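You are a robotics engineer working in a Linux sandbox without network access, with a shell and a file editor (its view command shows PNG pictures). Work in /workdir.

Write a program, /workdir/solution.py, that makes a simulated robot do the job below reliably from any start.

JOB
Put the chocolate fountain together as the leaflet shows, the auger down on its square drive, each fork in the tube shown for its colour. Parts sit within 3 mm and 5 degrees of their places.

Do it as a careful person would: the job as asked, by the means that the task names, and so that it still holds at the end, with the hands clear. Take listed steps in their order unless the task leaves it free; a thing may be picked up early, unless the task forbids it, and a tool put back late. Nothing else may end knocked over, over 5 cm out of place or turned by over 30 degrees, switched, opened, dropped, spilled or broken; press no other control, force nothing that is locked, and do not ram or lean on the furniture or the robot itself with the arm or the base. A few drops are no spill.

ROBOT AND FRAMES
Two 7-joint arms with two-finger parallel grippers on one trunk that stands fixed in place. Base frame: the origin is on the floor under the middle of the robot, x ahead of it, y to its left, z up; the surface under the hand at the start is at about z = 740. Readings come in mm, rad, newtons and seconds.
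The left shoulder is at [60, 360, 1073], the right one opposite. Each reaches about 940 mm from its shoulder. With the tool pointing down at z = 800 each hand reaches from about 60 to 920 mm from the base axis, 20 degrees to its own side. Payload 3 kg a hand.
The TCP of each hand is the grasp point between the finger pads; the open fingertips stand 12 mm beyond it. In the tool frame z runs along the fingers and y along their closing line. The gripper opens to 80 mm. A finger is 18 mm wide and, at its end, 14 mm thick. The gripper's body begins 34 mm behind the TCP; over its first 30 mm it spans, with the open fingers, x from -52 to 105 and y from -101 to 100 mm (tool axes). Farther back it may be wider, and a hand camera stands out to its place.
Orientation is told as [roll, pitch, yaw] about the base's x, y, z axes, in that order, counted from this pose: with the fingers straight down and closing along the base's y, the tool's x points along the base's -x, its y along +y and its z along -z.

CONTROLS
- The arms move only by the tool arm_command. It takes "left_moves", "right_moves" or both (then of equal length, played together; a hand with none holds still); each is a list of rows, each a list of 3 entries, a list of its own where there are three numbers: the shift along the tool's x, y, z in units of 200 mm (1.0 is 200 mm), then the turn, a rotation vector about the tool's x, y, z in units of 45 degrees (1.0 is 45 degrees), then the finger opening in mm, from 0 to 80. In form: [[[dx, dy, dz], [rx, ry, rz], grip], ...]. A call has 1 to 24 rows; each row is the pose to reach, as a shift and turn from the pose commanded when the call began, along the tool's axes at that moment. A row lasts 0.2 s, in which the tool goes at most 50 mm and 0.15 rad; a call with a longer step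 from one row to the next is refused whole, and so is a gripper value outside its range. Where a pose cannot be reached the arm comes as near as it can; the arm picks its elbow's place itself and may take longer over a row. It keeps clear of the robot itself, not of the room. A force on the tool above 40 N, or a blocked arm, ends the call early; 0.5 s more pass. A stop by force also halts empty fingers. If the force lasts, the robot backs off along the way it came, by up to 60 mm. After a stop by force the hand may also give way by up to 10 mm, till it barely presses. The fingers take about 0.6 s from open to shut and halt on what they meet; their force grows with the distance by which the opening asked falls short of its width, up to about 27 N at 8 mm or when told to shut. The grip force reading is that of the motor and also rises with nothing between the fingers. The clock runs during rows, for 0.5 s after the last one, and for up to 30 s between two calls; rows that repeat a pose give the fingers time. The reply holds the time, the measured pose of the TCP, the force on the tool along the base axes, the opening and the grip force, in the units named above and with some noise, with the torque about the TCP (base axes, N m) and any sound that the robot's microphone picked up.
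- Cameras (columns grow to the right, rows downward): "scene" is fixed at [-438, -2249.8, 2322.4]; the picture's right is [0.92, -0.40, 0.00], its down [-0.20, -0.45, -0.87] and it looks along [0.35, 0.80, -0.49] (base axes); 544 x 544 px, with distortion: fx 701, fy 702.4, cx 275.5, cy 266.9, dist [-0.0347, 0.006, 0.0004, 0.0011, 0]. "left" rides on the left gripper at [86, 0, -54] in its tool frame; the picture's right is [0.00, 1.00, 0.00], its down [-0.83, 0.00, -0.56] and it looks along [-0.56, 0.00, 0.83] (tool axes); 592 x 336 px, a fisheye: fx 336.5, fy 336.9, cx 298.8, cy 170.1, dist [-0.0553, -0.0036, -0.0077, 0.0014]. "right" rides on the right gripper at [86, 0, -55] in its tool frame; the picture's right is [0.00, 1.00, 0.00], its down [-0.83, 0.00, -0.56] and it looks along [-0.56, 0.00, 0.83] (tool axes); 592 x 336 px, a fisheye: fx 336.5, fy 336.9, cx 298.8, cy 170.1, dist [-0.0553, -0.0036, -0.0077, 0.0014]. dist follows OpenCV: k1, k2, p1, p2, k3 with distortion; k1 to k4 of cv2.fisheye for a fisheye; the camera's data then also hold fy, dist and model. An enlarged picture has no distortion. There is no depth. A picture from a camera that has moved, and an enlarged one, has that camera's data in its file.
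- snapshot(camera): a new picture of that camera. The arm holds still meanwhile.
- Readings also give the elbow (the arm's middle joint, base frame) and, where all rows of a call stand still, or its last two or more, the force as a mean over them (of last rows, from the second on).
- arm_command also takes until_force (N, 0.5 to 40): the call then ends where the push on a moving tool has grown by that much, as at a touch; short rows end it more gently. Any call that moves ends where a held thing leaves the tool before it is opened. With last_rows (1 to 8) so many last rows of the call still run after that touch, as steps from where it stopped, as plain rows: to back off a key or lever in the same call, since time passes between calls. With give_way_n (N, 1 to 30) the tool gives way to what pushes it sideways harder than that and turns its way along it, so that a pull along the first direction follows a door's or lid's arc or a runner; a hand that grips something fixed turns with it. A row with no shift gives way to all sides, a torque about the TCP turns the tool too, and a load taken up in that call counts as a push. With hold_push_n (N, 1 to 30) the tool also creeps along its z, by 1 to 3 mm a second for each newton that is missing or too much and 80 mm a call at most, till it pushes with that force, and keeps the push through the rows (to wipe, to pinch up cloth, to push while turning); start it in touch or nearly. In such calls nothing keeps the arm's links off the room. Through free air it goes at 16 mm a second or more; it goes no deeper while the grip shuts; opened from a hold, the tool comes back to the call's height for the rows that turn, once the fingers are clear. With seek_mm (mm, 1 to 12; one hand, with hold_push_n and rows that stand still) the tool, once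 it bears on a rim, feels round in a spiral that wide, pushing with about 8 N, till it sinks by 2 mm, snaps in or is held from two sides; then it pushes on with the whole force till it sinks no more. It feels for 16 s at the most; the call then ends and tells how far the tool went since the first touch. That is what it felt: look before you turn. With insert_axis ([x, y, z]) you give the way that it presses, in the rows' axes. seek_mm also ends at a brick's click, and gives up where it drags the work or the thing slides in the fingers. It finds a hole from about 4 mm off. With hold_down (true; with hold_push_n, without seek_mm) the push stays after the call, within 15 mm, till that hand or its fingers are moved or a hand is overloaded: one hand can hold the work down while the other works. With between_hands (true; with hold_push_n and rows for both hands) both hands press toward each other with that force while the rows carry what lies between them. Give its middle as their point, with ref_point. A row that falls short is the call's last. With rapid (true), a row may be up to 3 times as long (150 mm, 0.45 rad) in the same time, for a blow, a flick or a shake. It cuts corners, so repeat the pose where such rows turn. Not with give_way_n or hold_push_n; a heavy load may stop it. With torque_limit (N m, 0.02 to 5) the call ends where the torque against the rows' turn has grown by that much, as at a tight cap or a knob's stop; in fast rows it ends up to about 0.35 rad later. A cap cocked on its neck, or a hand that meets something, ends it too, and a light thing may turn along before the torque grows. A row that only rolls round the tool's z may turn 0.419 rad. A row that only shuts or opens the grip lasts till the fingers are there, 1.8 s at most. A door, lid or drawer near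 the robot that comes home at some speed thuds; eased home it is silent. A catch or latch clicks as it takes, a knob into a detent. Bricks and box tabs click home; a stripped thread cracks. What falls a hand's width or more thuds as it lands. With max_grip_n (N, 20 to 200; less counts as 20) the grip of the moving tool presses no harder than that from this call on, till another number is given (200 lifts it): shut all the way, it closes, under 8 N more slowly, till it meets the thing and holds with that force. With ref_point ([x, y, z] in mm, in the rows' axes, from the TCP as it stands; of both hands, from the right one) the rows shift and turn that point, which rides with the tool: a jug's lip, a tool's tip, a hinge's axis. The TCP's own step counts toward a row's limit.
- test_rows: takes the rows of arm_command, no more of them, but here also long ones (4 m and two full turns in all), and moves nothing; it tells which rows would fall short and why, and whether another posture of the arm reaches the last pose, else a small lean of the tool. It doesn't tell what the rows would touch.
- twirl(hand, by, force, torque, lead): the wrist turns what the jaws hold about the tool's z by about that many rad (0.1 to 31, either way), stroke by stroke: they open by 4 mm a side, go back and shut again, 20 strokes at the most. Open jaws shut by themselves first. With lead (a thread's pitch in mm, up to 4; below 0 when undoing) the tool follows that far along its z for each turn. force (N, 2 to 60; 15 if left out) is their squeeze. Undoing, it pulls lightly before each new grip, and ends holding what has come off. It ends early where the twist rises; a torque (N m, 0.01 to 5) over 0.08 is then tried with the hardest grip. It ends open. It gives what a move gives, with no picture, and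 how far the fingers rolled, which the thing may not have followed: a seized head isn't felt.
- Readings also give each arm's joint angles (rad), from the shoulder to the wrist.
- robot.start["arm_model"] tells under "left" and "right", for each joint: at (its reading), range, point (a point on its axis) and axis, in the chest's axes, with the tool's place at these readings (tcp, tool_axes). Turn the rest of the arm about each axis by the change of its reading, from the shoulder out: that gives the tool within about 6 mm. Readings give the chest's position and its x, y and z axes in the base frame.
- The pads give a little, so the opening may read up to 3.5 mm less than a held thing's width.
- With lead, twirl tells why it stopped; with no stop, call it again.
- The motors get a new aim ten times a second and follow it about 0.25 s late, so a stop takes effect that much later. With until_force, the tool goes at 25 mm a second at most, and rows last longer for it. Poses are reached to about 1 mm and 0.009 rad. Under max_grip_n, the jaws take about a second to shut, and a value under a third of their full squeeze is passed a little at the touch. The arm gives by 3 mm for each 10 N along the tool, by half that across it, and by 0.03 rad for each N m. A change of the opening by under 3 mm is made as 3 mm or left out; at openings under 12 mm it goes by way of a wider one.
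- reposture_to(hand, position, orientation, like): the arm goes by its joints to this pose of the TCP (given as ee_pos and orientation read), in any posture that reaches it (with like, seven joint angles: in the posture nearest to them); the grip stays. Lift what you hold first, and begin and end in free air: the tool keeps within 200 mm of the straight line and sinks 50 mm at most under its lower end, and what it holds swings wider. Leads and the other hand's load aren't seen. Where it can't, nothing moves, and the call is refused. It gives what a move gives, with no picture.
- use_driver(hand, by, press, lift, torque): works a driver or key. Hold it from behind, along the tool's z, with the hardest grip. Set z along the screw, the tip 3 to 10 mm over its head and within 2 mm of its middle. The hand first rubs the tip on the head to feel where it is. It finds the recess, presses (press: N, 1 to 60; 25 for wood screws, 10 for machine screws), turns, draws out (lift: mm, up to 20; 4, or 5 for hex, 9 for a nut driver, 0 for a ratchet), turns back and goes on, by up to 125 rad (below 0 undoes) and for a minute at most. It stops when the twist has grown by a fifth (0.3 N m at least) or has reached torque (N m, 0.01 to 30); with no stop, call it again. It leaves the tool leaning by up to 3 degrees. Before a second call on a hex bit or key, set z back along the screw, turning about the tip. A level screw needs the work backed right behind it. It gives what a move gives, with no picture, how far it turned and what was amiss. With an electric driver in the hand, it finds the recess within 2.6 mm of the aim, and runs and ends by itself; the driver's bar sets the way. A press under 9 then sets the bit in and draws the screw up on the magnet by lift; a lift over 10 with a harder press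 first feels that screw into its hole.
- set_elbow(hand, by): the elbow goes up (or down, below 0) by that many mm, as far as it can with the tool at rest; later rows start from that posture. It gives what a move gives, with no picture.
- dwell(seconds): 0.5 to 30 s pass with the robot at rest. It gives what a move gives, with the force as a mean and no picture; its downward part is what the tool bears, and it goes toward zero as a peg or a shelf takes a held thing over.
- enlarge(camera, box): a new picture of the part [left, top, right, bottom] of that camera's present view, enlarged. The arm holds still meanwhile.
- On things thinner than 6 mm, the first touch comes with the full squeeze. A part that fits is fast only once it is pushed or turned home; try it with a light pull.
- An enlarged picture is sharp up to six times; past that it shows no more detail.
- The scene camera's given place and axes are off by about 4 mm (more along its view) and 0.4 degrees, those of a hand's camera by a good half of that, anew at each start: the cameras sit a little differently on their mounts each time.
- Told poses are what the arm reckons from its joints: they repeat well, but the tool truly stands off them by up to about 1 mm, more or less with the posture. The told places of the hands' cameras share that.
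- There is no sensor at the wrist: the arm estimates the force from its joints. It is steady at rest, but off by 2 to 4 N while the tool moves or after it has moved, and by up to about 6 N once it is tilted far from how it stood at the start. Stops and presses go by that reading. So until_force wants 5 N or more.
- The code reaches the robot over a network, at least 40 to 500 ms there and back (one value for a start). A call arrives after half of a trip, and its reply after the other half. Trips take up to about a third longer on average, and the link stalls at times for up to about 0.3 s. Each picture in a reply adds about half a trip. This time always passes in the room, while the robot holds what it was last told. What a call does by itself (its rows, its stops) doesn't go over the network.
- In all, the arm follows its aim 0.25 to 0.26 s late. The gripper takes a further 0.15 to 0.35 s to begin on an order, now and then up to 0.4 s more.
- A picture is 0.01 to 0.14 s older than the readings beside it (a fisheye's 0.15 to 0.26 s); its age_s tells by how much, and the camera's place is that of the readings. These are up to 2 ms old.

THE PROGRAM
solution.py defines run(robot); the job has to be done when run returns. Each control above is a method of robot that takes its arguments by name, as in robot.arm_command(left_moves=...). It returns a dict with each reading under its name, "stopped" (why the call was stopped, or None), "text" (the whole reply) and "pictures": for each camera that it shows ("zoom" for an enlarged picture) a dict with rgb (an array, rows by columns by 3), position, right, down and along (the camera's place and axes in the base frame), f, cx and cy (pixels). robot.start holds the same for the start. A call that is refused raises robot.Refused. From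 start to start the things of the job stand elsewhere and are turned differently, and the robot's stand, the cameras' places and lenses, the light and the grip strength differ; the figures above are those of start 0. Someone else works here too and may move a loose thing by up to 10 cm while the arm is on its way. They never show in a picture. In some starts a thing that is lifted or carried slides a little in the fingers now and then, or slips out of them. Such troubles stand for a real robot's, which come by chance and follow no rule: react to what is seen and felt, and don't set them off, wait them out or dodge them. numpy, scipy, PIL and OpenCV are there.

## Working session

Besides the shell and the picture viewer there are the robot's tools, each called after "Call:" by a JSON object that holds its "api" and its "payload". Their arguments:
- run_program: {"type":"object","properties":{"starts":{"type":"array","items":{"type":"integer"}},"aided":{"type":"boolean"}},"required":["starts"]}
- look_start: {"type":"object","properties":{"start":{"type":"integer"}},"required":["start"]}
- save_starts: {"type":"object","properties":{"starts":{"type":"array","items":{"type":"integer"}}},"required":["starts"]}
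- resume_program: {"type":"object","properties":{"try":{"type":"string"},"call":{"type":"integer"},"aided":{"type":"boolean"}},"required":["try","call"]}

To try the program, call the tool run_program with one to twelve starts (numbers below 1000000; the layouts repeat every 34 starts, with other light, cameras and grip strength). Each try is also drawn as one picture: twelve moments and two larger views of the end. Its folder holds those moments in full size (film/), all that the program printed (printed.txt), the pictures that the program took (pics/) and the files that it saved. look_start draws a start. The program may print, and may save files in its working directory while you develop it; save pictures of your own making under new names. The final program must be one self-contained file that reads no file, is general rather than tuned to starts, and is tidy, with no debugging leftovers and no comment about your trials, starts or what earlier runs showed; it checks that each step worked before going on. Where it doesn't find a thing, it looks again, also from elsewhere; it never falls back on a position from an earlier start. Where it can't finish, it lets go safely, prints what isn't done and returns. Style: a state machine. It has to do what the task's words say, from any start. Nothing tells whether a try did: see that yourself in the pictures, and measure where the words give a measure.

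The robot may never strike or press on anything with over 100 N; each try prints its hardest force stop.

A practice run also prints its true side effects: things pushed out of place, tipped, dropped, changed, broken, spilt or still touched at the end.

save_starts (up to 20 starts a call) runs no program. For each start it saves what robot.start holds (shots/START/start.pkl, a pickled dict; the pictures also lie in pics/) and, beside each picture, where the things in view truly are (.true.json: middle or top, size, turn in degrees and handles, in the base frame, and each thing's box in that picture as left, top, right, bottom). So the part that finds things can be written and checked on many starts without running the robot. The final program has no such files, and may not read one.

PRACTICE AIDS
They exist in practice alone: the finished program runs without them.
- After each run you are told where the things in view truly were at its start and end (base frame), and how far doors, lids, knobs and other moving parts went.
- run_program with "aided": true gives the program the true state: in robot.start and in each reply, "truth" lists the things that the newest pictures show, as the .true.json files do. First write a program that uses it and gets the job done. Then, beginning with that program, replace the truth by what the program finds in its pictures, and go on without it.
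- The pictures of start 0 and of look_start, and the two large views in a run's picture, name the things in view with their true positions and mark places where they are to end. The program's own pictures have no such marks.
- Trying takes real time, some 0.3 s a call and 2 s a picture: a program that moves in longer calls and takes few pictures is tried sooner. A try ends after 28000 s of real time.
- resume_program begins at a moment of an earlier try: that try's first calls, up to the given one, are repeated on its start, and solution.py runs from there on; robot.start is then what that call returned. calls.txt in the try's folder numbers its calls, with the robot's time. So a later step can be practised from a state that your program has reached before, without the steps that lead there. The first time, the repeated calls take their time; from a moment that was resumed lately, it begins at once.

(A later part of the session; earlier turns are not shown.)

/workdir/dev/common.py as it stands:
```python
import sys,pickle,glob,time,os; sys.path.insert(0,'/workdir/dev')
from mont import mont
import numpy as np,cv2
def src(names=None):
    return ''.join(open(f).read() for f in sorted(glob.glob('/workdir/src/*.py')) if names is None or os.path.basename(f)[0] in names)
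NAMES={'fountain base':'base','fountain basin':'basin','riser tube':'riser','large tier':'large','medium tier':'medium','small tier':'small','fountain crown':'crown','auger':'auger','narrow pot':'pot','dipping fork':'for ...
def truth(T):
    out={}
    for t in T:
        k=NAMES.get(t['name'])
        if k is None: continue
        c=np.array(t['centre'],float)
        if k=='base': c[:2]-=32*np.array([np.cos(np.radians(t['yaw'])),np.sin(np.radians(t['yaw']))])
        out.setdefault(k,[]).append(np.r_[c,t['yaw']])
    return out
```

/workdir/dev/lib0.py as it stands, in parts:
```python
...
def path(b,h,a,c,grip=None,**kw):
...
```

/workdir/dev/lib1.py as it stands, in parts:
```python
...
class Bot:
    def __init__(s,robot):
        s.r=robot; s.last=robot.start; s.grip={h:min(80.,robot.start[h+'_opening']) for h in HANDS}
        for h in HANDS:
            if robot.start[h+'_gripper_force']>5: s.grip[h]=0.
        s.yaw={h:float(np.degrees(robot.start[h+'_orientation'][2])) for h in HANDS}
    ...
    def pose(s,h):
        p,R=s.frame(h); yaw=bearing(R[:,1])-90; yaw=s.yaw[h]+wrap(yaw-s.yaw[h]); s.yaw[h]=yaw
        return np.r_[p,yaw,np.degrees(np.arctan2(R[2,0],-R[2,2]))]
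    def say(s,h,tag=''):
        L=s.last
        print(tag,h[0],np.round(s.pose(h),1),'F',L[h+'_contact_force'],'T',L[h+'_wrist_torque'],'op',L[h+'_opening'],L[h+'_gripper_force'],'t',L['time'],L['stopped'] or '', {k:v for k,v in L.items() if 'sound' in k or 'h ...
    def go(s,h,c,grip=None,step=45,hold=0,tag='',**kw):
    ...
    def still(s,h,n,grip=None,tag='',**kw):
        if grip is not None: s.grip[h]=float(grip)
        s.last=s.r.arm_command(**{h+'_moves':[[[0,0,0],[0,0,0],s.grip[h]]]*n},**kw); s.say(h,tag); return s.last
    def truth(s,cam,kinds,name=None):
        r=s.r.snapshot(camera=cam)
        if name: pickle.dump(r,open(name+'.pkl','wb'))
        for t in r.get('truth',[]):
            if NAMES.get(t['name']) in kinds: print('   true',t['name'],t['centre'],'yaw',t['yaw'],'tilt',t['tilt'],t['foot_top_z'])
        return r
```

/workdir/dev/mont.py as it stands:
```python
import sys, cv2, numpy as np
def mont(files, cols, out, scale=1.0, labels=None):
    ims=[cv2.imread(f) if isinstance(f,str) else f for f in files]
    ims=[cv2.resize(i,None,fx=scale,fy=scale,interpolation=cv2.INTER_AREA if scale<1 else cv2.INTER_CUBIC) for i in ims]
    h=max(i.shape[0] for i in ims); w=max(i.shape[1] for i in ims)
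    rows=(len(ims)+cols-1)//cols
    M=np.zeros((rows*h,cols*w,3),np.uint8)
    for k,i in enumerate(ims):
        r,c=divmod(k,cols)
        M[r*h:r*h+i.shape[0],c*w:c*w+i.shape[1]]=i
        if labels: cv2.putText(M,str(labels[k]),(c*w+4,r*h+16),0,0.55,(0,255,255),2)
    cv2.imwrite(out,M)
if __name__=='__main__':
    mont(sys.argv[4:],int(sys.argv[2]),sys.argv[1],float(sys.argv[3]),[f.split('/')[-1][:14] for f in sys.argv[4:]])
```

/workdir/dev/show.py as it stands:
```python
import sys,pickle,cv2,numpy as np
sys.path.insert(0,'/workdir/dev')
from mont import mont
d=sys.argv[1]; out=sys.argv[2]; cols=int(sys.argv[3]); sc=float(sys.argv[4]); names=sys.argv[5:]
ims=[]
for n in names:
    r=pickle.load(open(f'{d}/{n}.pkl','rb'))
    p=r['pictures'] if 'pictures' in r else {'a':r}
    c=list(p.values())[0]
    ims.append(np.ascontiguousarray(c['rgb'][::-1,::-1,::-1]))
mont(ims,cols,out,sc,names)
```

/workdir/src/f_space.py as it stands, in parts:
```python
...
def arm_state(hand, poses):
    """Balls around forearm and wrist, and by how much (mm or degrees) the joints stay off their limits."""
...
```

```bash
cd /workdir; grep -v '^ [lr] ' runs/011_start0/printed.txt | cut -c1-260 | sed 's/stopped in row.*/STOP/' | head -90; python dev/show.py runs/011_start0 v/a.png 3 1 riser965_held riser965_over riser965_done medium950_held medium950_over medium950_done riser1020_held riser1020_over riser1020_done small1005_held small1005_over small1005_done
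```

```text
time: 86.3
left_ee_pos: [450.1, 298.5, 1049.5]
left_orientation: [-0.002, 0.0, 0.004]
left_contact_force: [-1.8, 0.2, 0.0]
left_wrist_torque: [0.07, -0.18, -0.03]
left_opening: 59.0
left_gripper_force: 0.0
left_joint angles: [0.127, -0.443, 0.026, 2.583, 0.016, 1.0, 0.145]
left_elbow: [-0.9, 365.9, 1393.9]
right_ee_pos: [450.5, -300.1, 1050.2]
right_orientation: [0.0, 0.0, -0.001]
right_contact_force: [-1.0, -1.7, -0.5]
right_wrist_torque: [0.29, -0.25, -0.05]
right_opening: 50.0
right_gripper_force: 0.0
right_joint angles: [0.096, -0.445, 0.054, 2.581, 0.028, 1.004, 0.131]
right_elbow: [-1.9, -361.0, 1393.9]
left joints allow a turn about the tool's z of: [4.712, -2.793]
chest position: [-0.2, -0.0, 1072.9]
chest axes: [[1.0, 0.0, 0.0001], [0.0, 1.0, 0.0], [-0.0001, 0.0, 1.0]]
['stopped', 'text', 'time', 'left_ee_pos', 'left_orientation', 'left_contact_force', 'left_wrist_torque', 'left_opening', 'left_gripper_force', 'left_joint angles', 'left_elbow', 'right_ee_pos', 'right_orientation', 'right_contact_force', 'right_wrist_torque',
===== riser
down r [ 806.7 -141.2  798.5   10.   -14.8] F [0.5, -1.0, 1.3] T [0.33, 0.13, -0.17] op 56.0 0.0 t 92.9  
shut r [ 806.8 -141.4  798.5    9.9  -15. ] F [-0.3, -0.4, 0.8] T [0.2, -0.01, -0.01] op 36.8 26.8 t 94.7  
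lifted r [ 806.2 -139.2  908.5   10.2  -15. ] F [-2.3, -0.8, -1.8] T [0.28, -0.28, -0.2] op 36.8 26.6 t 96.5  
   true riser tube [874.0, -337.0, 774.0] yaw 44.0 tilt 0 [740.0, 809.0]
   true riser tube [807.0, -139.0, 885.0] yaw 0.0 tilt 0 [850.0, 919.0]
   true riser tube [664.0, -42.0, 876.0] yaw -83.0 tilt 0 [841.0, 910.0]
over r [ 664.9  -42.2 1000.     0.1  -15. ] F [-1.4, -2.3, -0.7] T [0.33, -0.21, 0.06] op 36.8 26.6 t 101.6  
corr r [663.7 -41.6 999.5   0.1 -15. ] F [-1.2, -2.6, -0.5] T [0.42, -0.25, -0.06] op 36.8 27.4 t 102.7  
   true riser tube [874.0, -337.0, 774.0] yaw 44.0 tilt 0 [740.0, 809.0]
   true riser tube [664.0, -42.0, 976.0] yaw -11.0 tilt 0 [941.0, 1010.0]
   true riser tube [664.0, -42.0, 876.0] yaw -83.0 tilt 0 [841.0, 910.0]
seat r [663.7 -42.5 955.4  -0.1 -15.1] F [-1.3, -1.2, -1.0] T [0.15, -0.14, -0.07] op 36.8 27.0 t 105.9 STOP
open r [663.7 -42.5 955.4  -0.  -15.1] F [-1.3, -1.0, -1.3] T [0.15, -0.13, -0.08] op 50.8 0.1 t 107.2  
   true riser tube [874.0, -337.0, 774.0] yaw 44.0 tilt 0 [740.0, 809.0]
   true riser tube [665.0, -42.0, 932.0] yaw -11.0 tilt 0 [897.0, 966.0]
   true riser tube [664.0, -42.0, 876.0] yaw -83.0 tilt 0 [841.0, 910.0]
===== medium
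down l [860.2 437.7 774.2   0.2 -15. ] F [-0.7, -0.7, 0.6] T [0.03, -0.01, -0.06] op 65.0 0.0 t 120.4  
shut l [861.2 437.4 776.6   0.2 -15.4] F [-0.7, 1.1, 2.8] T [-0.33, -0.19, -0.02] op 44.0 26.8 t 122.3  
lifted l [860.1 437.  872.   -0.3 -14.8] F [-1.5, 0.1, -0.7] T [0.01, -0.14, -0.06] op 44.0 26.9 t 124.2  
   true medium tier [860.0, 437.0, 852.0] yaw 51.0 tilt 1 [835.0, 870.0]
over l [664.4 -42.3 995.9  -0.1 -14.8] F [-1.0, -0.4, -1.1] T [-0.04, 0.02, 0.16] op 44.0 26.2 t 130.7  
corr l [663.4 -42.  996.4  -0.1 -15. ] F [-0.8, -0.5, -1.0] T [-0.07, -0.01, -0.11] op 44.0 27.4 t 131.8  
   true medium tier [663.0, -42.0, 977.0] yaw 52.0 tilt 0 [960.0, 994.0]
seat l [664.1 -42.6 955.1  -0.1 -15.1] F [-1.6, 1.0, 1.2] T [-0.16, -0.11, 0.1] op 44.0 26.7 t 134.7 STOP
open l [663.5 -41.8 955.   -0.1 -15.1] F [-1.1, 0.1, 1.0] T [0.05, -0.18, -0.03] op 59.0 0.1 t 135.7  
   true medium tier [664.0, -43.0, 936.0] yaw 52.0 tilt 0 [919.0, 953.0]
===== riser
down r [ 874.6 -336.5  798.3    0.2  -15. ] F [0.3, 0.7, 0.1] T [0.15, -0.17, -0.08] op 56.8 0.1 t 148.2  
shut r [ 874.6 -336.5  798.4    0.2  -15. ] F [0.2, 0.8, 0.2] T [0.18, -0.15, -0.11] op 36.2 27.2 t 150.0  
lifted r [ 873.4 -337.5  908.9    0.2  -14.9] F [-1.8, 1.2, -2.7] T [-0.03, -0.33, -0.24] op 36.2 27.2 t 151.8  
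   true riser tube [872.0, -337.0, 885.0] yaw 44.0 tilt 0 [850.0, 920.0]
   true riser tube [665.0, -42.0, 932.0] yaw -11.0 tilt 0 [897.0, 966.0]
   true riser tube [664.0, -42.0, 876.0] yaw -83.0 tilt 0 [841.0, 910.0]
over r [ 663.9  -40.8 1054.6    0.1  -15.2] F [-1.0, -1.0, -3.1] T [0.37, -0.17, 0.0] op 36.2 27.1 t 157.7  
corr r [ 663.7  -41.7 1054.7   -0.5  -14.7] F [-0.5, -0.9, -3.2] T [0.27, -0.22, 0.02] op 36.2 27.3 t 158.7  
   true riser tube [663.0, -41.0, 1030.0] yaw 44.0 tilt 0 [996.0, 1065.0]
   true riser tube [665.0, -42.0, 932.0] yaw -11.0 tilt 0 [897.0, 966.0]
   true riser tube [664.0, -42.0, 876.0] yaw -83.0 tilt 0 [841.0, 910.0]
seat r [ 664.1  -42.1 1011.8   -0.1  -15. ] F [-0.4, -0.1, 0.5] T [0.18, 0.03, 0.0] op 36.2 26.8 t 161.7 STOP
open r [ 664.1  -42.1 1011.8   -0.1  -15.1] F [-0.9, -0.3, 0.5] T [0.18, 0.02, 0.01] op 50.2 0.1 t 163.0  
   true riser tube [663.0, -42.0, 987.0] yaw 44.0 tilt 0 [953.0, 1022.0]
   true riser tube [664.0, -42.0, 932.0] yaw -11.0 tilt 0 [897.0, 966.0]
   true riser tube [664.0, -42.0, 876.0] yaw -83.0 tilt 0 [841.0, 910.0]
===== small
down l [792.2 207.5 774.6 -20.2  -0. ] F [-1.5, 0.0, 1.2] T [-0.08, -0.11, -0.15] op 65.0 0.1 t 174.2  
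shut l [792.1 207.6 774.4 -20.2  -0. ] F [-1.6, 0.1, 1.3] T [-0.07, -0.11, -0.16] op 43.5 26.7 t 176.0  
lifted l [793.3 206.5 873.1 -20.2   0. ] F [-0.8, 0.7, -0.4] T [-0.17, -0.04, -0.1] op 43.5 26.9 t 177.8  
   true small tier [795.0, 206.0, 855.0] yaw -91.0 tilt 0 [838.0, 872.0]
over l [ 664.1  -42.2 1051.2    0.3   -0.1] F [0.4, -0.9, 0.6] T [0.02, 0.05, -0.03] op 43.5 26.7 t 183.3  
corr l [ 664.1  -42.2 1051.1    0.3   -0.1] F [0.4, -0.6, 0.5] T [0.0, 0.04, -0.03] op 43.5 27.0 t 184.4  
   true small tier [665.0, -42.0, 1033.0] yaw -71.0 tilt 0 [1017.0, 1050.0]
seat l [ 663.9  -42.3 1010.5   -0.3   -0.1] F [-1.3, -1.0, 0.6] T [0.08, -0.08, -0.04] op 43.5 26.5 t 187.3 STOP
open l [ 663.5  -41.9 1010.4   -0.2   -0.1] F [-1.4, 0.0, 0.0] T [-0.06, -0.07, -0.01] op 59.5 0.1 t 188.5  
   true small tier [665.0, -42.0, 993.0] yaw -72.0 tilt 0 [976.0, 1009.0]
```

View /workdir/v/a.png

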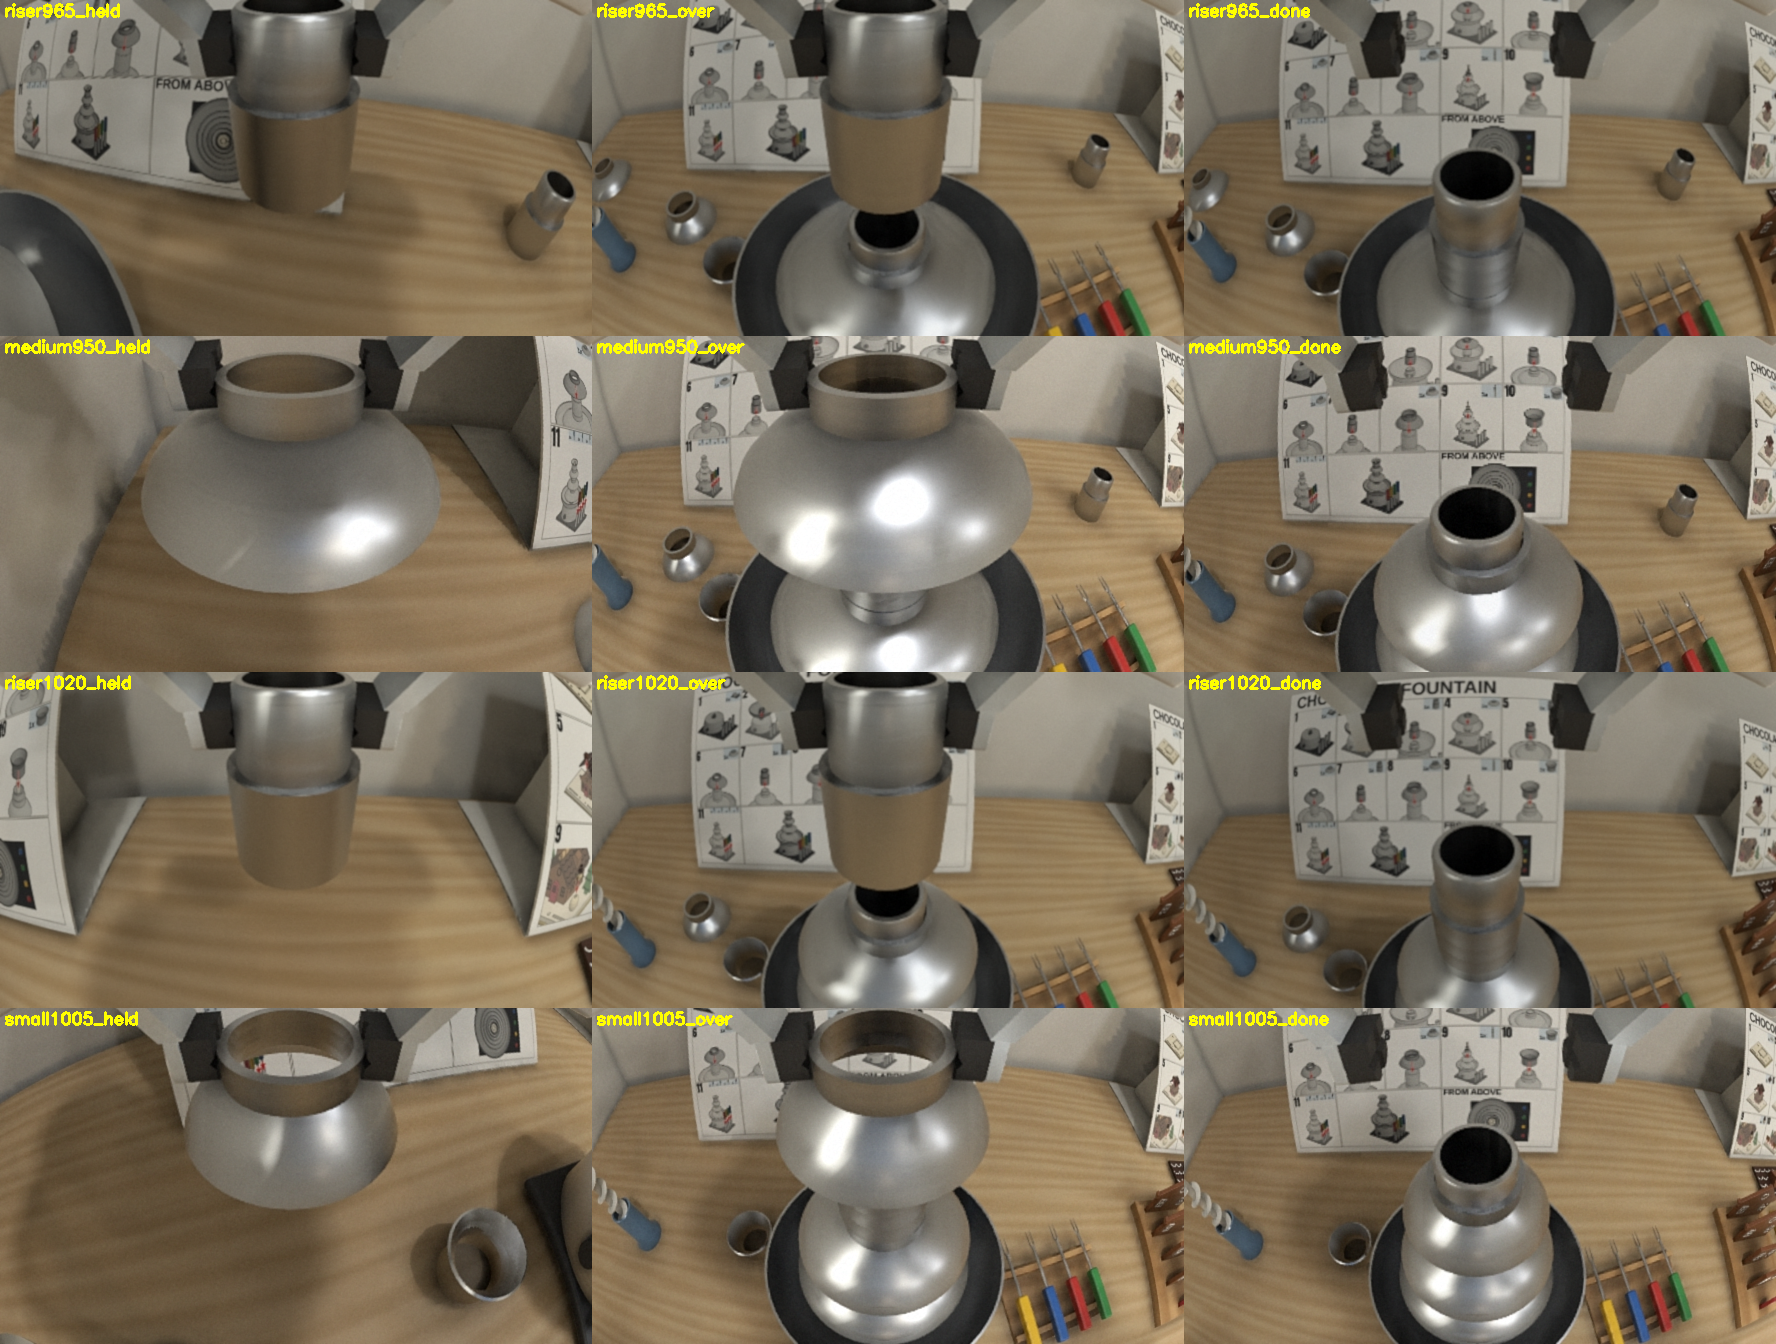

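```bash
cd /workdir; cat > dev/e4.py <<'E'
def run(robot):
    b=Bot(robot); A=np.array([664.2,-42.0]); h='left'
    r=b.truth('scene',['auger','pot'])
    y,p=-25,-25
    xy=np.array([714.,294.])
    b.go(h,[620,300,1100,y,p],grip=50)
    b.go(h,[*xy,1000,y,p],hold=3); r=b.truth(h,['auger','pot'],'a0')
    b.last=robot.dwell(seconds=0.5)
    c=r['pictures'][h]
    pickle.dump(robot.enlarge(camera=h,box=[200,40,400,240]),open('a0z.pkl','wb'))
    b.go(h,[*xy,943,y,p],until_force=10,tag='down'); b.truth(h,['auger'],'a1')
    b.still(h,1,grip=0,tag='shut'); b.truth(h,['auger'],'a2')
    b.go(h,[718,300,943,y,p]); b.truth(h,['auger'])
    b.go(h,[718,300,1030,y,p],hold=2,tag='up'); b.truth(h,['auger','pot'],'a3')
    b.go(h,[718,300,1232,y,p],hold=2,tag='up'); b.go(h,[*A,1232,y,p],hold=3,tag='over'); b.go(h,[*A,1232,y,p],hold=1); b.truth(h,['auger'],'a4')
    b.go('right',[560,-160,1080,50,-25],grip=80,hold=3); b.truth('right',['auger'],'a5')
    b.go(h,[*A,1020,y,p],step=10,until_force=6,tag='in'); b.truth(h,['auger'],'a6')
E
cat src/a_head.py src/b_geom.py dev/lib1.py dev/e4.py > solution.py; tail -1 runs/011_start0/calls.txt; python - <<'E'
import sys; sys.path.insert(0,'/workdir/dev')
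from common import *
exec(src('abf'))
for p in (0,-15,-25,-35): print(p,arm_state('left',np.array([[664,-42,1232,-25,p],[718,300,1232,-25,p],[718,300,943,-25,p]],float))[2])
E
```

```text
125 194.1 s arm_command
0 [-21.13504876  34.31217629  34.72600422]
-15 [36.91969673 51.82773233 13.47468955]
-25 [39.60934544 37.55759383  0.80662636]
-35 [23.50262115 24.03152496 -7.20756586]
```

```bash
cd /workdir; sed -i 's/y,p=-25,-25/y,p=-25,-15/' dev/e4.py; cat src/a_head.py src/b_geom.py dev/lib1.py dev/e4.py > solution.py
```

```text
(no output)
```

Call:
{"api": "resume_program", "payload": {"try": "runs/011_start0", "call": 125, "aided": true}}

```text
start 0: the program ran to its end; ended at 227 s after 22 calls; force stops 0; side effects: fountain auger is still touched; picture: runs/012_start0/film.png
truly, at the start (base frame, mm): fountain base middle [632.0, -37.0, 797.0], turned 172.0 degrees; fountain basin middle [543.0, 193.0, 760.0], turned -7.0 degrees; riser tube middle [874.0, -337.0, 774.0], turned 44.0 degrees; large tier middle [425.0, 450.0, 758.0], turned -69.0 degrees; riser tube middle [807.0, -140.0, 774.0], turned 0.0 degrees; medium tier middle [860.0, 437.0, 757.0], turned 52.0 degrees; riser tube middle [510.0, -300.0, 774.0], turned -83.0 degrees; small tier middle [793.0, 207.0, 756.0], turned -91.0 degrees; fountain crown middle [723.0, 114.0, 756.0], turned 174.0 degrees; auger middle [718.0, 300.0, 850.0], turned -118.0 degrees; dipping fork middle [667.0, -263.0, 760.0], turned -79.0 degrees; dipping fork middle [652.0, -192.0, 760.0], turned -79.0 degrees; dipping fork middle [674.0, -298.0, 760.0], turned -79.0 degrees; dipping fork middle [659.0, -228.0, 760.0], turned -79.0 degrees; fork rest middle [651.0, -248.0, 749.0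], turned -79.0 degrees; door slab middle [581.0, -495.0, 774.0], turned -90.0 degrees
truly, at the end (base frame, mm): fountain base middle [632.0, -37.0, 797.0], turned 172.0 degrees; fountain basin middle [664.0, -43.0, 845.0], turned -16.0 degrees; riser tube middle [665.0, -42.0, 987.0], turned 45.0 degrees; large tier middle [664.0, -42.0, 879.0], turned -70.0 degrees; medium tier middle [663.0, -43.0, 936.0], turned 51.0 degrees; small tier middle [665.0, -42.0, 993.0], turned -72.0 degrees; fountain crown middle [723.0, 114.0, 756.0], turned 174.0 degrees; auger middle [664.0, -43.0, 953.0], turned -121.0 degrees; dipping fork middle [667.0, -263.0, 760.0], turned -79.0 degrees; dipping fork middle [652.0, -192.0, 760.0], turned -79.0 degrees; dipping fork middle [674.0, -298.0, 760.0], turned -79.0 degrees; dipping fork middle [659.0, -228.0, 760.0], turned -79.0 degrees; fork rest middle [651.0, -248.0, 749.0], turned -79.0 degrees; leaflet middle [981.0, 45.0, 873.0], turned -91.0 degrees; narrow pot middle [718.0, 300.0, 777.0], turned -118.0 degrees
   true auger [716.0, 297.0, 851.0] yaw -120.0 tilt 4 [747.0, 954.0]
   true narrow pot [718.0, 300.0, 777.0] yaw -118.0 tilt 0 [740.0, 815.0]
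 l [ 618.7  300.3 1100.   -25.2  -15. ] F [-2.0, -1.0, 1.7] T [0.03, -0.08, 0.14] op 50.5 0.2 t 196.5  
 l [ 715.1  293.3 1001.1  -25.3  -15. ] F [-1.4, 0.2, -0.4] T [-0.11, -0.12, 0.04] op 50.5 0.0 t 199.3  
   true auger [716.0, 297.0, 851.0] yaw -120.0 tilt 4 [747.0, 954.0]
   true narrow pot [718.0, 300.0, 777.0] yaw -118.0 tilt 0 [740.0, 815.0]
down l [713.8 293.8 942.1 -24.7 -15. ] F [-1.1, -1.2, 0.6] T [0.0, 0.06, 0.01] op 50.5 0.0 t 203.9  
   true auger [716.0, 297.0, 851.0] yaw -120.0 tilt 4 [747.0, 954.0]
shut l [714.3 294.1 942.9 -24.8 -15.1] F [0.2, 0.2, 1.5] T [0.16, -0.04, 0.0] op 13.5 26.4 t 205.5  
   true auger [715.0, 296.0, 851.0] yaw -120.0 tilt 2 [748.0, 954.0]
 l [717.7 300.3 942.6 -25.4 -15. ] F [-2.2, -1.3, -0.2] T [-0.04, -0.23, 0.1] op 13.2 26.4 t 206.6  
   true auger [718.0, 301.0, 851.0] yaw -121.0 tilt 1 [748.0, 953.0]
up l [ 717.9  299.9 1030.1  -24.8  -15. ] F [-3.5, -0.6, -0.2] T [0.09, -0.4, 0.0] op 13.2 27.2 t 208.3  
   true auger [718.0, 300.0, 938.0] yaw -120.0 tilt 1 [835.0, 1041.0]
   true narrow pot [718.0, 300.0, 777.0] yaw -118.0 tilt 0 [740.0, 815.0]
up l [ 718.8  299.7 1232.   -24.8  -15. ] F [-2.2, -0.8, -0.2] T [0.04, -0.1, 0.04] op 13.2 27.0 t 210.6  
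over l [ 662.6  -42.3 1231.6  -25.2  -15. ] F [-0.8, -0.6, 0.5] T [-0.02, -0.03, -0.21] op 13.2 26.7 t 213.5  
 l [ 664.6  -41.5 1231.6  -25.2  -15. ] F [-1.0, -0.6, -0.1] T [-0.03, -0.11, -0.11] op 13.2 26.5 t 214.6  
   true auger [665.0, -41.0, 1140.0] yaw -121.0 tilt 0 [1037.0, 1242.0]
 r [ 560.2 -160.5 1080.2   50.   -25. ] F [-1.4, 0.3, 0.4] T [0.19, -0.12, -0.21] op 80.0 0.0 t 217.6  
   true auger [665.0, -41.0, 1140.0] yaw -121.0 tilt 0 [1037.0, 1242.0]
in l [ 664.1  -42.5 1045.3  -24.7  -15.1] F [-1.3, -0.2, 1.4] T [-0.09, -0.02, -0.03] op 13.2 26.6 t 226.5 stopped in row 21 (left hand): the force on the tool changed by as much as was asked; the commanded pose now lies on the row's line, as far along as the tool got 
   true auger [664.0, -43.0, 953.0] yaw -121.0 tilt 0 [851.0, 1056.0]
```

```bash
cd /workdir; python dev/show.py runs/012_start0 v/a.png 3 1 a0 a1 a2 a3 a4 a5 a6 a0z; tail -4 runs/012_start0/calls.txt
```

```text
144 217.6 s arm_command
145 217.8 s snapshot
146 226.5 s arm_command
147 226.7 s snapshot
```

View /workdir/v/a.png

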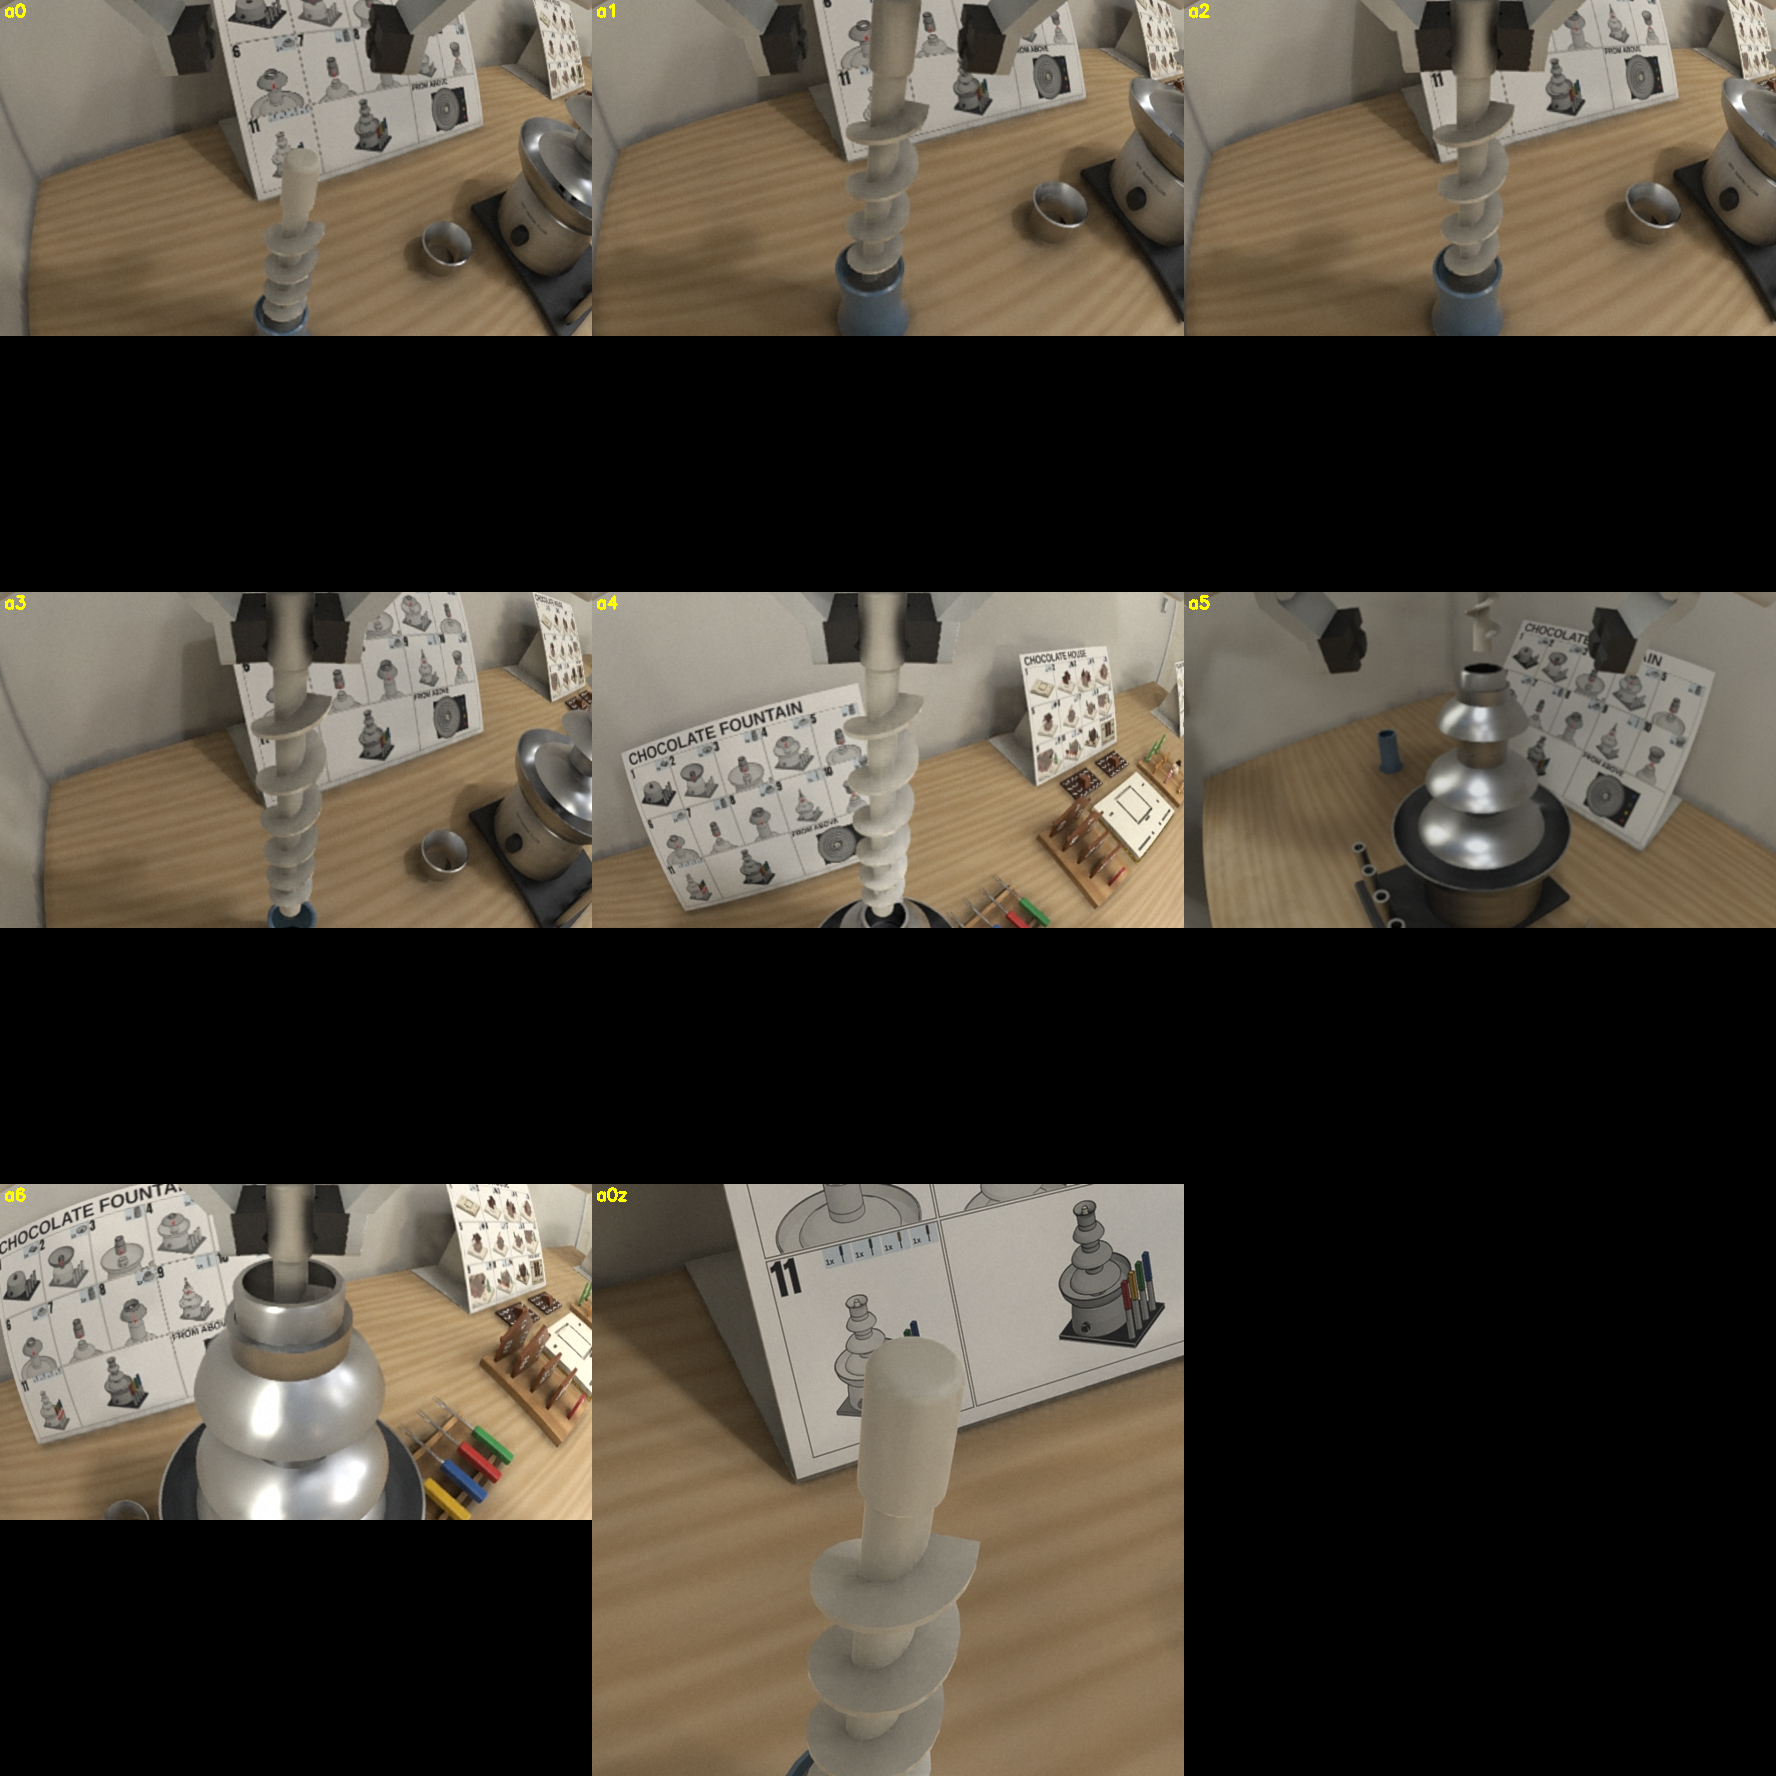

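```bash
cd /workdir; cat > dev/e5.py <<'E'
def run(robot):
    b=Bot(robot); A=np.array([664.2,-42.0]); h='left'; p=-15
    for y in (-25,-35,-45,-55,-60,-65,-70,-75,-80,-84,-88,-92,-96,-100,-105):
        b.go(h,[*A,1048,b.pose(h)[3],p],step=10)
        b.go(h,[*A,1048,y,p])
        b.go(h,[*A,1026,y,p],step=4,until_force=5,tag='in'); b.truth(h,['auger'])
E
sed -i "s/s.last=robot.start; s.grip=/s.last=robot.start if 'time' in robot.start else robot.dwell(seconds=0.5); s.grip=/; s/robot.start\[h+/s.last[h+/g" dev/lib1.py; sed -i "s/L\['stopped'\] or ''/(L['stopped'] or '')[:70].replace('the force on the tool changed by as much as','FORCE')/" dev/lib1.py
cat src/a_head.py src/b_geom.py dev/lib1.py dev/e5.py > solution.py
```

```text
(no output)
```

Call:
{"api": "resume_program", "payload": {"try": "runs/012_start0", "call": 146, "aided": true}}

```text
start 0: the program ran to its end; ended at 278 s after 60 calls; force stops 0; side effects: fountain auger is still touched; picture: runs/013_start0/film.png
truly, at the start (base frame, mm): fountain base middle [632.0, -37.0, 797.0], turned 172.0 degrees; fountain basin middle [543.0, 193.0, 760.0], turned -7.0 degrees; riser tube middle [874.0, -337.0, 774.0], turned 44.0 degrees; large tier middle [425.0, 450.0, 758.0], turned -69.0 degrees; riser tube middle [807.0, -140.0, 774.0], turned 0.0 degrees; medium tier middle [860.0, 437.0, 757.0], turned 52.0 degrees; riser tube middle [510.0, -300.0, 774.0], turned -83.0 degrees; small tier middle [793.0, 207.0, 756.0], turned -91.0 degrees; fountain crown middle [723.0, 114.0, 756.0], turned 174.0 degrees; auger middle [718.0, 300.0, 850.0], turned -118.0 degrees; dipping fork middle [667.0, -263.0, 760.0], turned -79.0 degrees; dipping fork middle [652.0, -192.0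, 760.0], turned -79.0 degrees; dipping fork middle [674.0, -298.0, 760.0], turned -79.0 degrees; dipping fork middle [659.0, -228.0, 760.0], turned -79.0 degrees; fork rest middle [651.0, -248.0, 749.0], turned -79.0 degrees; door slab middle [581.0, -495.0, 774.0], turned -90.0 degrees
truly, at the end (base frame, mm): fountain base middle [632.0, -37.0, 797.0], turned 172.0 degrees; fountain basin middle [664.0, -43.0, 845.0], turned -16.0 degrees; riser tube middle [664.0, -42.0, 987.0], turned 45.0 degrees; large tier middle [664.0, -42.0, 879.0], turned -70.0 degrees; medium tier middle [663.0, -43.0, 936.0], turned 51.0 degrees; small tier middle [664.0, -42.0, 993.0], turned -72.0 degrees; fountain crown middle [723.0, 114.0, 756.0], turned 174.0 degrees; auger middle [664.0, -42.0, 953.0], turned 158.0 degrees; dipping fork middle [667.0, -263.0, 760.0], turned -79.0 degrees; dipping fork middle [652.0, -192.0, 760.0], turned -79.0 degrees; dipping fork middle [674.0, -298.0, 760.0], turned -79.0 degrees; dipping fork middle [659.0, -228.0, 760.0], turned -79.0 degrees; fork rest middle [651.0, -248.0, 749.0], turned -79.0 degrees; leaflet middle [981.0, 45.0, 873.0], turned -91.0 degrees; narrow pot middle [718.0, 300.0, 777.0], turned -118.0 degrees
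. ] F [-2.0, 0.0, -4.0] T [0.04, -0.04, 0.06] op 13.2 27.2 t 259.3 stopped in row 4 (left hand): the force on the tool changed by as much 
   true auger [665.0, -42.0, 950.0] yaw 179.0 tilt 0 [848.0, 1053.0]
 l [ 663.9  -41.6 1049.5  -84.1  -15. ] F [-0.7, -1.3, -2.3] T [0.02, -0.16, -0.04] op 13.2 27.5 t 260.4  
 l [ 664.   -41.6 1047.8  -87.9  -15.1] F [-1.0, -1.7, -1.0] T [0.12, -0.16, -0.01] op 13.2 27.5 t 261.2  
in l [ 664.1  -41.9 1036.2  -87.7  -15.1] F [-1.6, -1.7, 1.6] T [0.06, -0.15, 0.06] op 13.2 26.3 t 262.9 stopped in row 5 (left hand): the force on the tool changed by as much 
   true auger [664.0, -42.0, 944.0] yaw 175.0 tilt 0 [842.0, 1047.0]
 l [ 664.1  -41.7 1048.5  -88.2  -14.7] F [-1.2, -1.9, -0.6] T [0.25, -0.22, 0.04] op 13.2 26.7 t 264.2  
 l [ 665.   -42.6 1047.9  -91.8  -15.2] F [-2.3, -0.5, -1.0] T [0.05, -0.27, 0.04] op 13.2 27.8 t 265.1  
in l [ 664.5  -42.4 1036.2  -91.8  -15.1] F [-1.3, -0.1, 0.7] T [0.05, -0.06, 0.11] op 13.2 27.2 t 266.7 stopped in row 5 (left hand): the force on the tool changed by as much 
   true auger [664.0, -42.0, 944.0] yaw 171.0 tilt 0 [842.0, 1047.0]
 l [ 664.3  -42.1 1048.1  -91.8  -14.6] F [-1.7, -2.1, -0.8] T [0.3, -0.15, -0.05] op 13.2 27.0 t 268.0  
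 l [ 664.3  -42.1 1048.1  -95.9  -15.1] F [-0.9, -1.7, -1.3] T [0.19, -0.01, -0.04] op 13.2 27.1 t 268.8  
in l [ 664.4  -42.1 1036.   -95.9  -15.1] F [-1.5, -0.2, 2.1] T [0.1, -0.15, 0.14] op 13.2 27.1 t 270.4 stopped in row 5 (left hand): the force on the tool changed by as much 
   true auger [665.0, -42.0, 944.0] yaw 167.0 tilt 0 [842.0, 1047.0]
 l [ 663.7  -41.6 1048.4  -96.3  -15.2] F [0.0, -1.6, -1.4] T [0.21, 0.06, -0.04] op 13.2 27.2 t 271.7  
 l [ 664.   -41.9 1047.1  -99.9  -14.9] F [-1.4, -1.3, 0.0] T [0.17, -0.15, -0.01] op 13.2 27.1 t 272.6  
in l [ 664.4  -42.5 1044.5  -99.7  -14.9] F [-1.3, -0.2, 0.0] T [-0.17, -0.25, -0.03] op 13.2 26.8 t 273.9 stopped in row 3 (left hand): the force on the tool changed by as much 
   true auger [664.0, -42.0, 953.0] yaw 163.0 tilt 0 [850.0, 1055.0]
 l [ 664.1  -42.  1048.   -99.8  -14.7] F [-2.2, -1.1, -0.9] T [0.0, -0.34, 0.12] op 13.2 27.1 t 275.0  
 l [ 664.3  -41.3 1048.3 -105.1  -15.4] F [-0.3, -1.4, -0.1] T [0.22, -0.07, 0.04] op 13.2 26.9 t 276.0  
in l [ 664.2  -41.8 1044.8 -105.   -15.2] F [-1.0, -2.6, 1.2] T [0.35, -0.13, 0.05] op 13.2 26.5 t 277.3 stopped in row 3 (left hand): the force on the tool changed by as much 
   true auger [664.0, -42.0, 953.0] yaw 158.0 tilt 0 [850.0, 1056.0]
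```

```bash
cd /workdir; grep -v '^ [lr] ' runs/013_start0/printed.txt | cut -c1-160
```

```text
in l [ 664.2  -42.4 1045.5  -25.2  -15.1] F [-1.4, -1.0, 1.0] T [-0.2, -0.2, 0.05] op 13.2 26.7 t 229.6 stopped in row 3 (left hand): the force on the tool chan
   true auger [664.0, -42.0, 953.0] yaw -121.0 tilt 0 [851.0, 1056.0]
in l [ 664.4  -42.3 1045.6  -35.   -15.1] F [-1.7, -0.5, 0.1] T [-0.07, -0.1, -0.07] op 13.2 26.5 t 233.1 stopped in row 3 (left hand): the force on the tool ch
   true auger [664.0, -42.0, 954.0] yaw -131.0 tilt 0 [851.0, 1056.0]
in l [ 664.7  -42.1 1045.9  -44.7  -15.1] F [-2.0, -1.0, 1.8] T [0.09, -0.22, 0.12] op 13.2 26.8 t 236.4 stopped in row 3 (left hand): the force on the tool cha
   true auger [664.0, -42.0, 954.0] yaw -141.0 tilt 0 [851.0, 1056.0]
in l [ 665.1  -41.6 1045.6  -54.8  -15.2] F [-1.0, -0.6, 1.2] T [-0.04, -0.04, 0.07] op 13.2 27.3 t 239.8 stopped in row 3 (left hand): the force on the tool ch
   true auger [665.0, -42.0, 954.0] yaw -151.0 tilt 0 [851.0, 1056.0]
in l [ 664.9  -42.2 1045.8  -59.9  -15. ] F [-0.6, -2.2, 0.1] T [0.11, -0.13, -0.02] op 13.2 26.7 t 242.8 stopped in row 3 (left hand): the force on the tool ch
   true auger [664.0, -42.0, 954.0] yaw -156.0 tilt 0 [851.0, 1056.0]
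in l [ 664.1  -42.2 1045.5  -65.   -15.1] F [-0.7, -1.6, -0.1] T [0.07, -0.13, 0.11] op 13.2 26.9 t 246.2 stopped in row 3 (left hand): the force on the tool ch
   true auger [664.0, -42.0, 954.0] yaw -161.0 tilt 0 [851.0, 1056.0]
in l [ 664.3  -42.6 1045.3  -70.4  -15.1] F [-0.1, -0.5, -0.8] T [-0.04, -0.15, -0.08] op 13.2 27.6 t 249.4 stopped in row 3 (left hand): the force on the tool 
   true auger [664.0, -42.0, 953.0] yaw -167.0 tilt 0 [851.0, 1056.0]
in l [ 664.   -42.6 1045.2  -74.8  -15.1] F [-2.5, -1.2, -0.1] T [0.05, -0.28, 0.0] op 13.2 26.8 t 252.8 stopped in row 3 (left hand): the force on the tool cha
   true auger [664.0, -42.0, 953.0] yaw -171.0 tilt 0 [851.0, 1056.0]
in l [ 664.3  -42.8 1044.9  -79.9  -15. ] F [-1.4, -1.9, 1.2] T [-0.04, -0.1, -0.03] op 13.2 26.8 t 256.0 stopped in row 3 (left hand): the force on the tool ch
   true auger [664.0, -42.0, 953.0] yaw -177.0 tilt 0 [850.0, 1055.0]
in l [ 664.7  -42.7 1041.8  -84.2  -15. ] F [-2.0, 0.0, -4.0] T [0.04, -0.04, 0.06] op 13.2 27.2 t 259.3 stopped in row 4 (left hand): the force on the tool cha
   true auger [665.0, -42.0, 950.0] yaw 179.0 tilt 0 [848.0, 1053.0]
in l [ 664.1  -41.9 1036.2  -87.7  -15.1] F [-1.6, -1.7, 1.6] T [0.06, -0.15, 0.06] op 13.2 26.3 t 262.9 stopped in row 5 (left hand): the force on the tool cha
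   true auger [664.0, -42.0, 944.0] yaw 175.0 tilt 0 [842.0, 1047.0]
in l [ 664.5  -42.4 1036.2  -91.8  -15.1] F [-1.3, -0.1, 0.7] T [0.05, -0.06, 0.11] op 13.2 27.2 t 266.7 stopped in row 5 (left hand): the force on the tool cha
   true auger [664.0, -42.0, 944.0] yaw 171.0 tilt 0 [842.0, 1047.0]
in l [ 664.4  -42.1 1036.   -95.9  -15.1] F [-1.5, -0.2, 2.1] T [0.1, -0.15, 0.14] op 13.2 27.1 t 270.4 stopped in row 5 (left hand): the force on the tool chan
   true auger [665.0, -42.0, 944.0] yaw 167.0 tilt 0 [842.0, 1047.0]
in l [ 664.4  -42.5 1044.5  -99.7  -14.9] F [-1.3, -0.2, 0.0] T [-0.17, -0.25, -0.03] op 13.2 26.8 t 273.9 stopped in row 3 (left hand): the force on the tool c
   true auger [664.0, -42.0, 953.0] yaw 163.0 tilt 0 [850.0, 1055.0]
in l [ 664.2  -41.8 1044.8 -105.   -15.2] F [-1.0, -2.6, 1.2] T [0.35, -0.13, 0.05] op 13.2 26.5 t 277.3 stopped in row 3 (left hand): the force on the tool cha
   true auger [664.0, -42.0, 953.0] yaw 158.0 tilt 0 [850.0, 1056.0]
```

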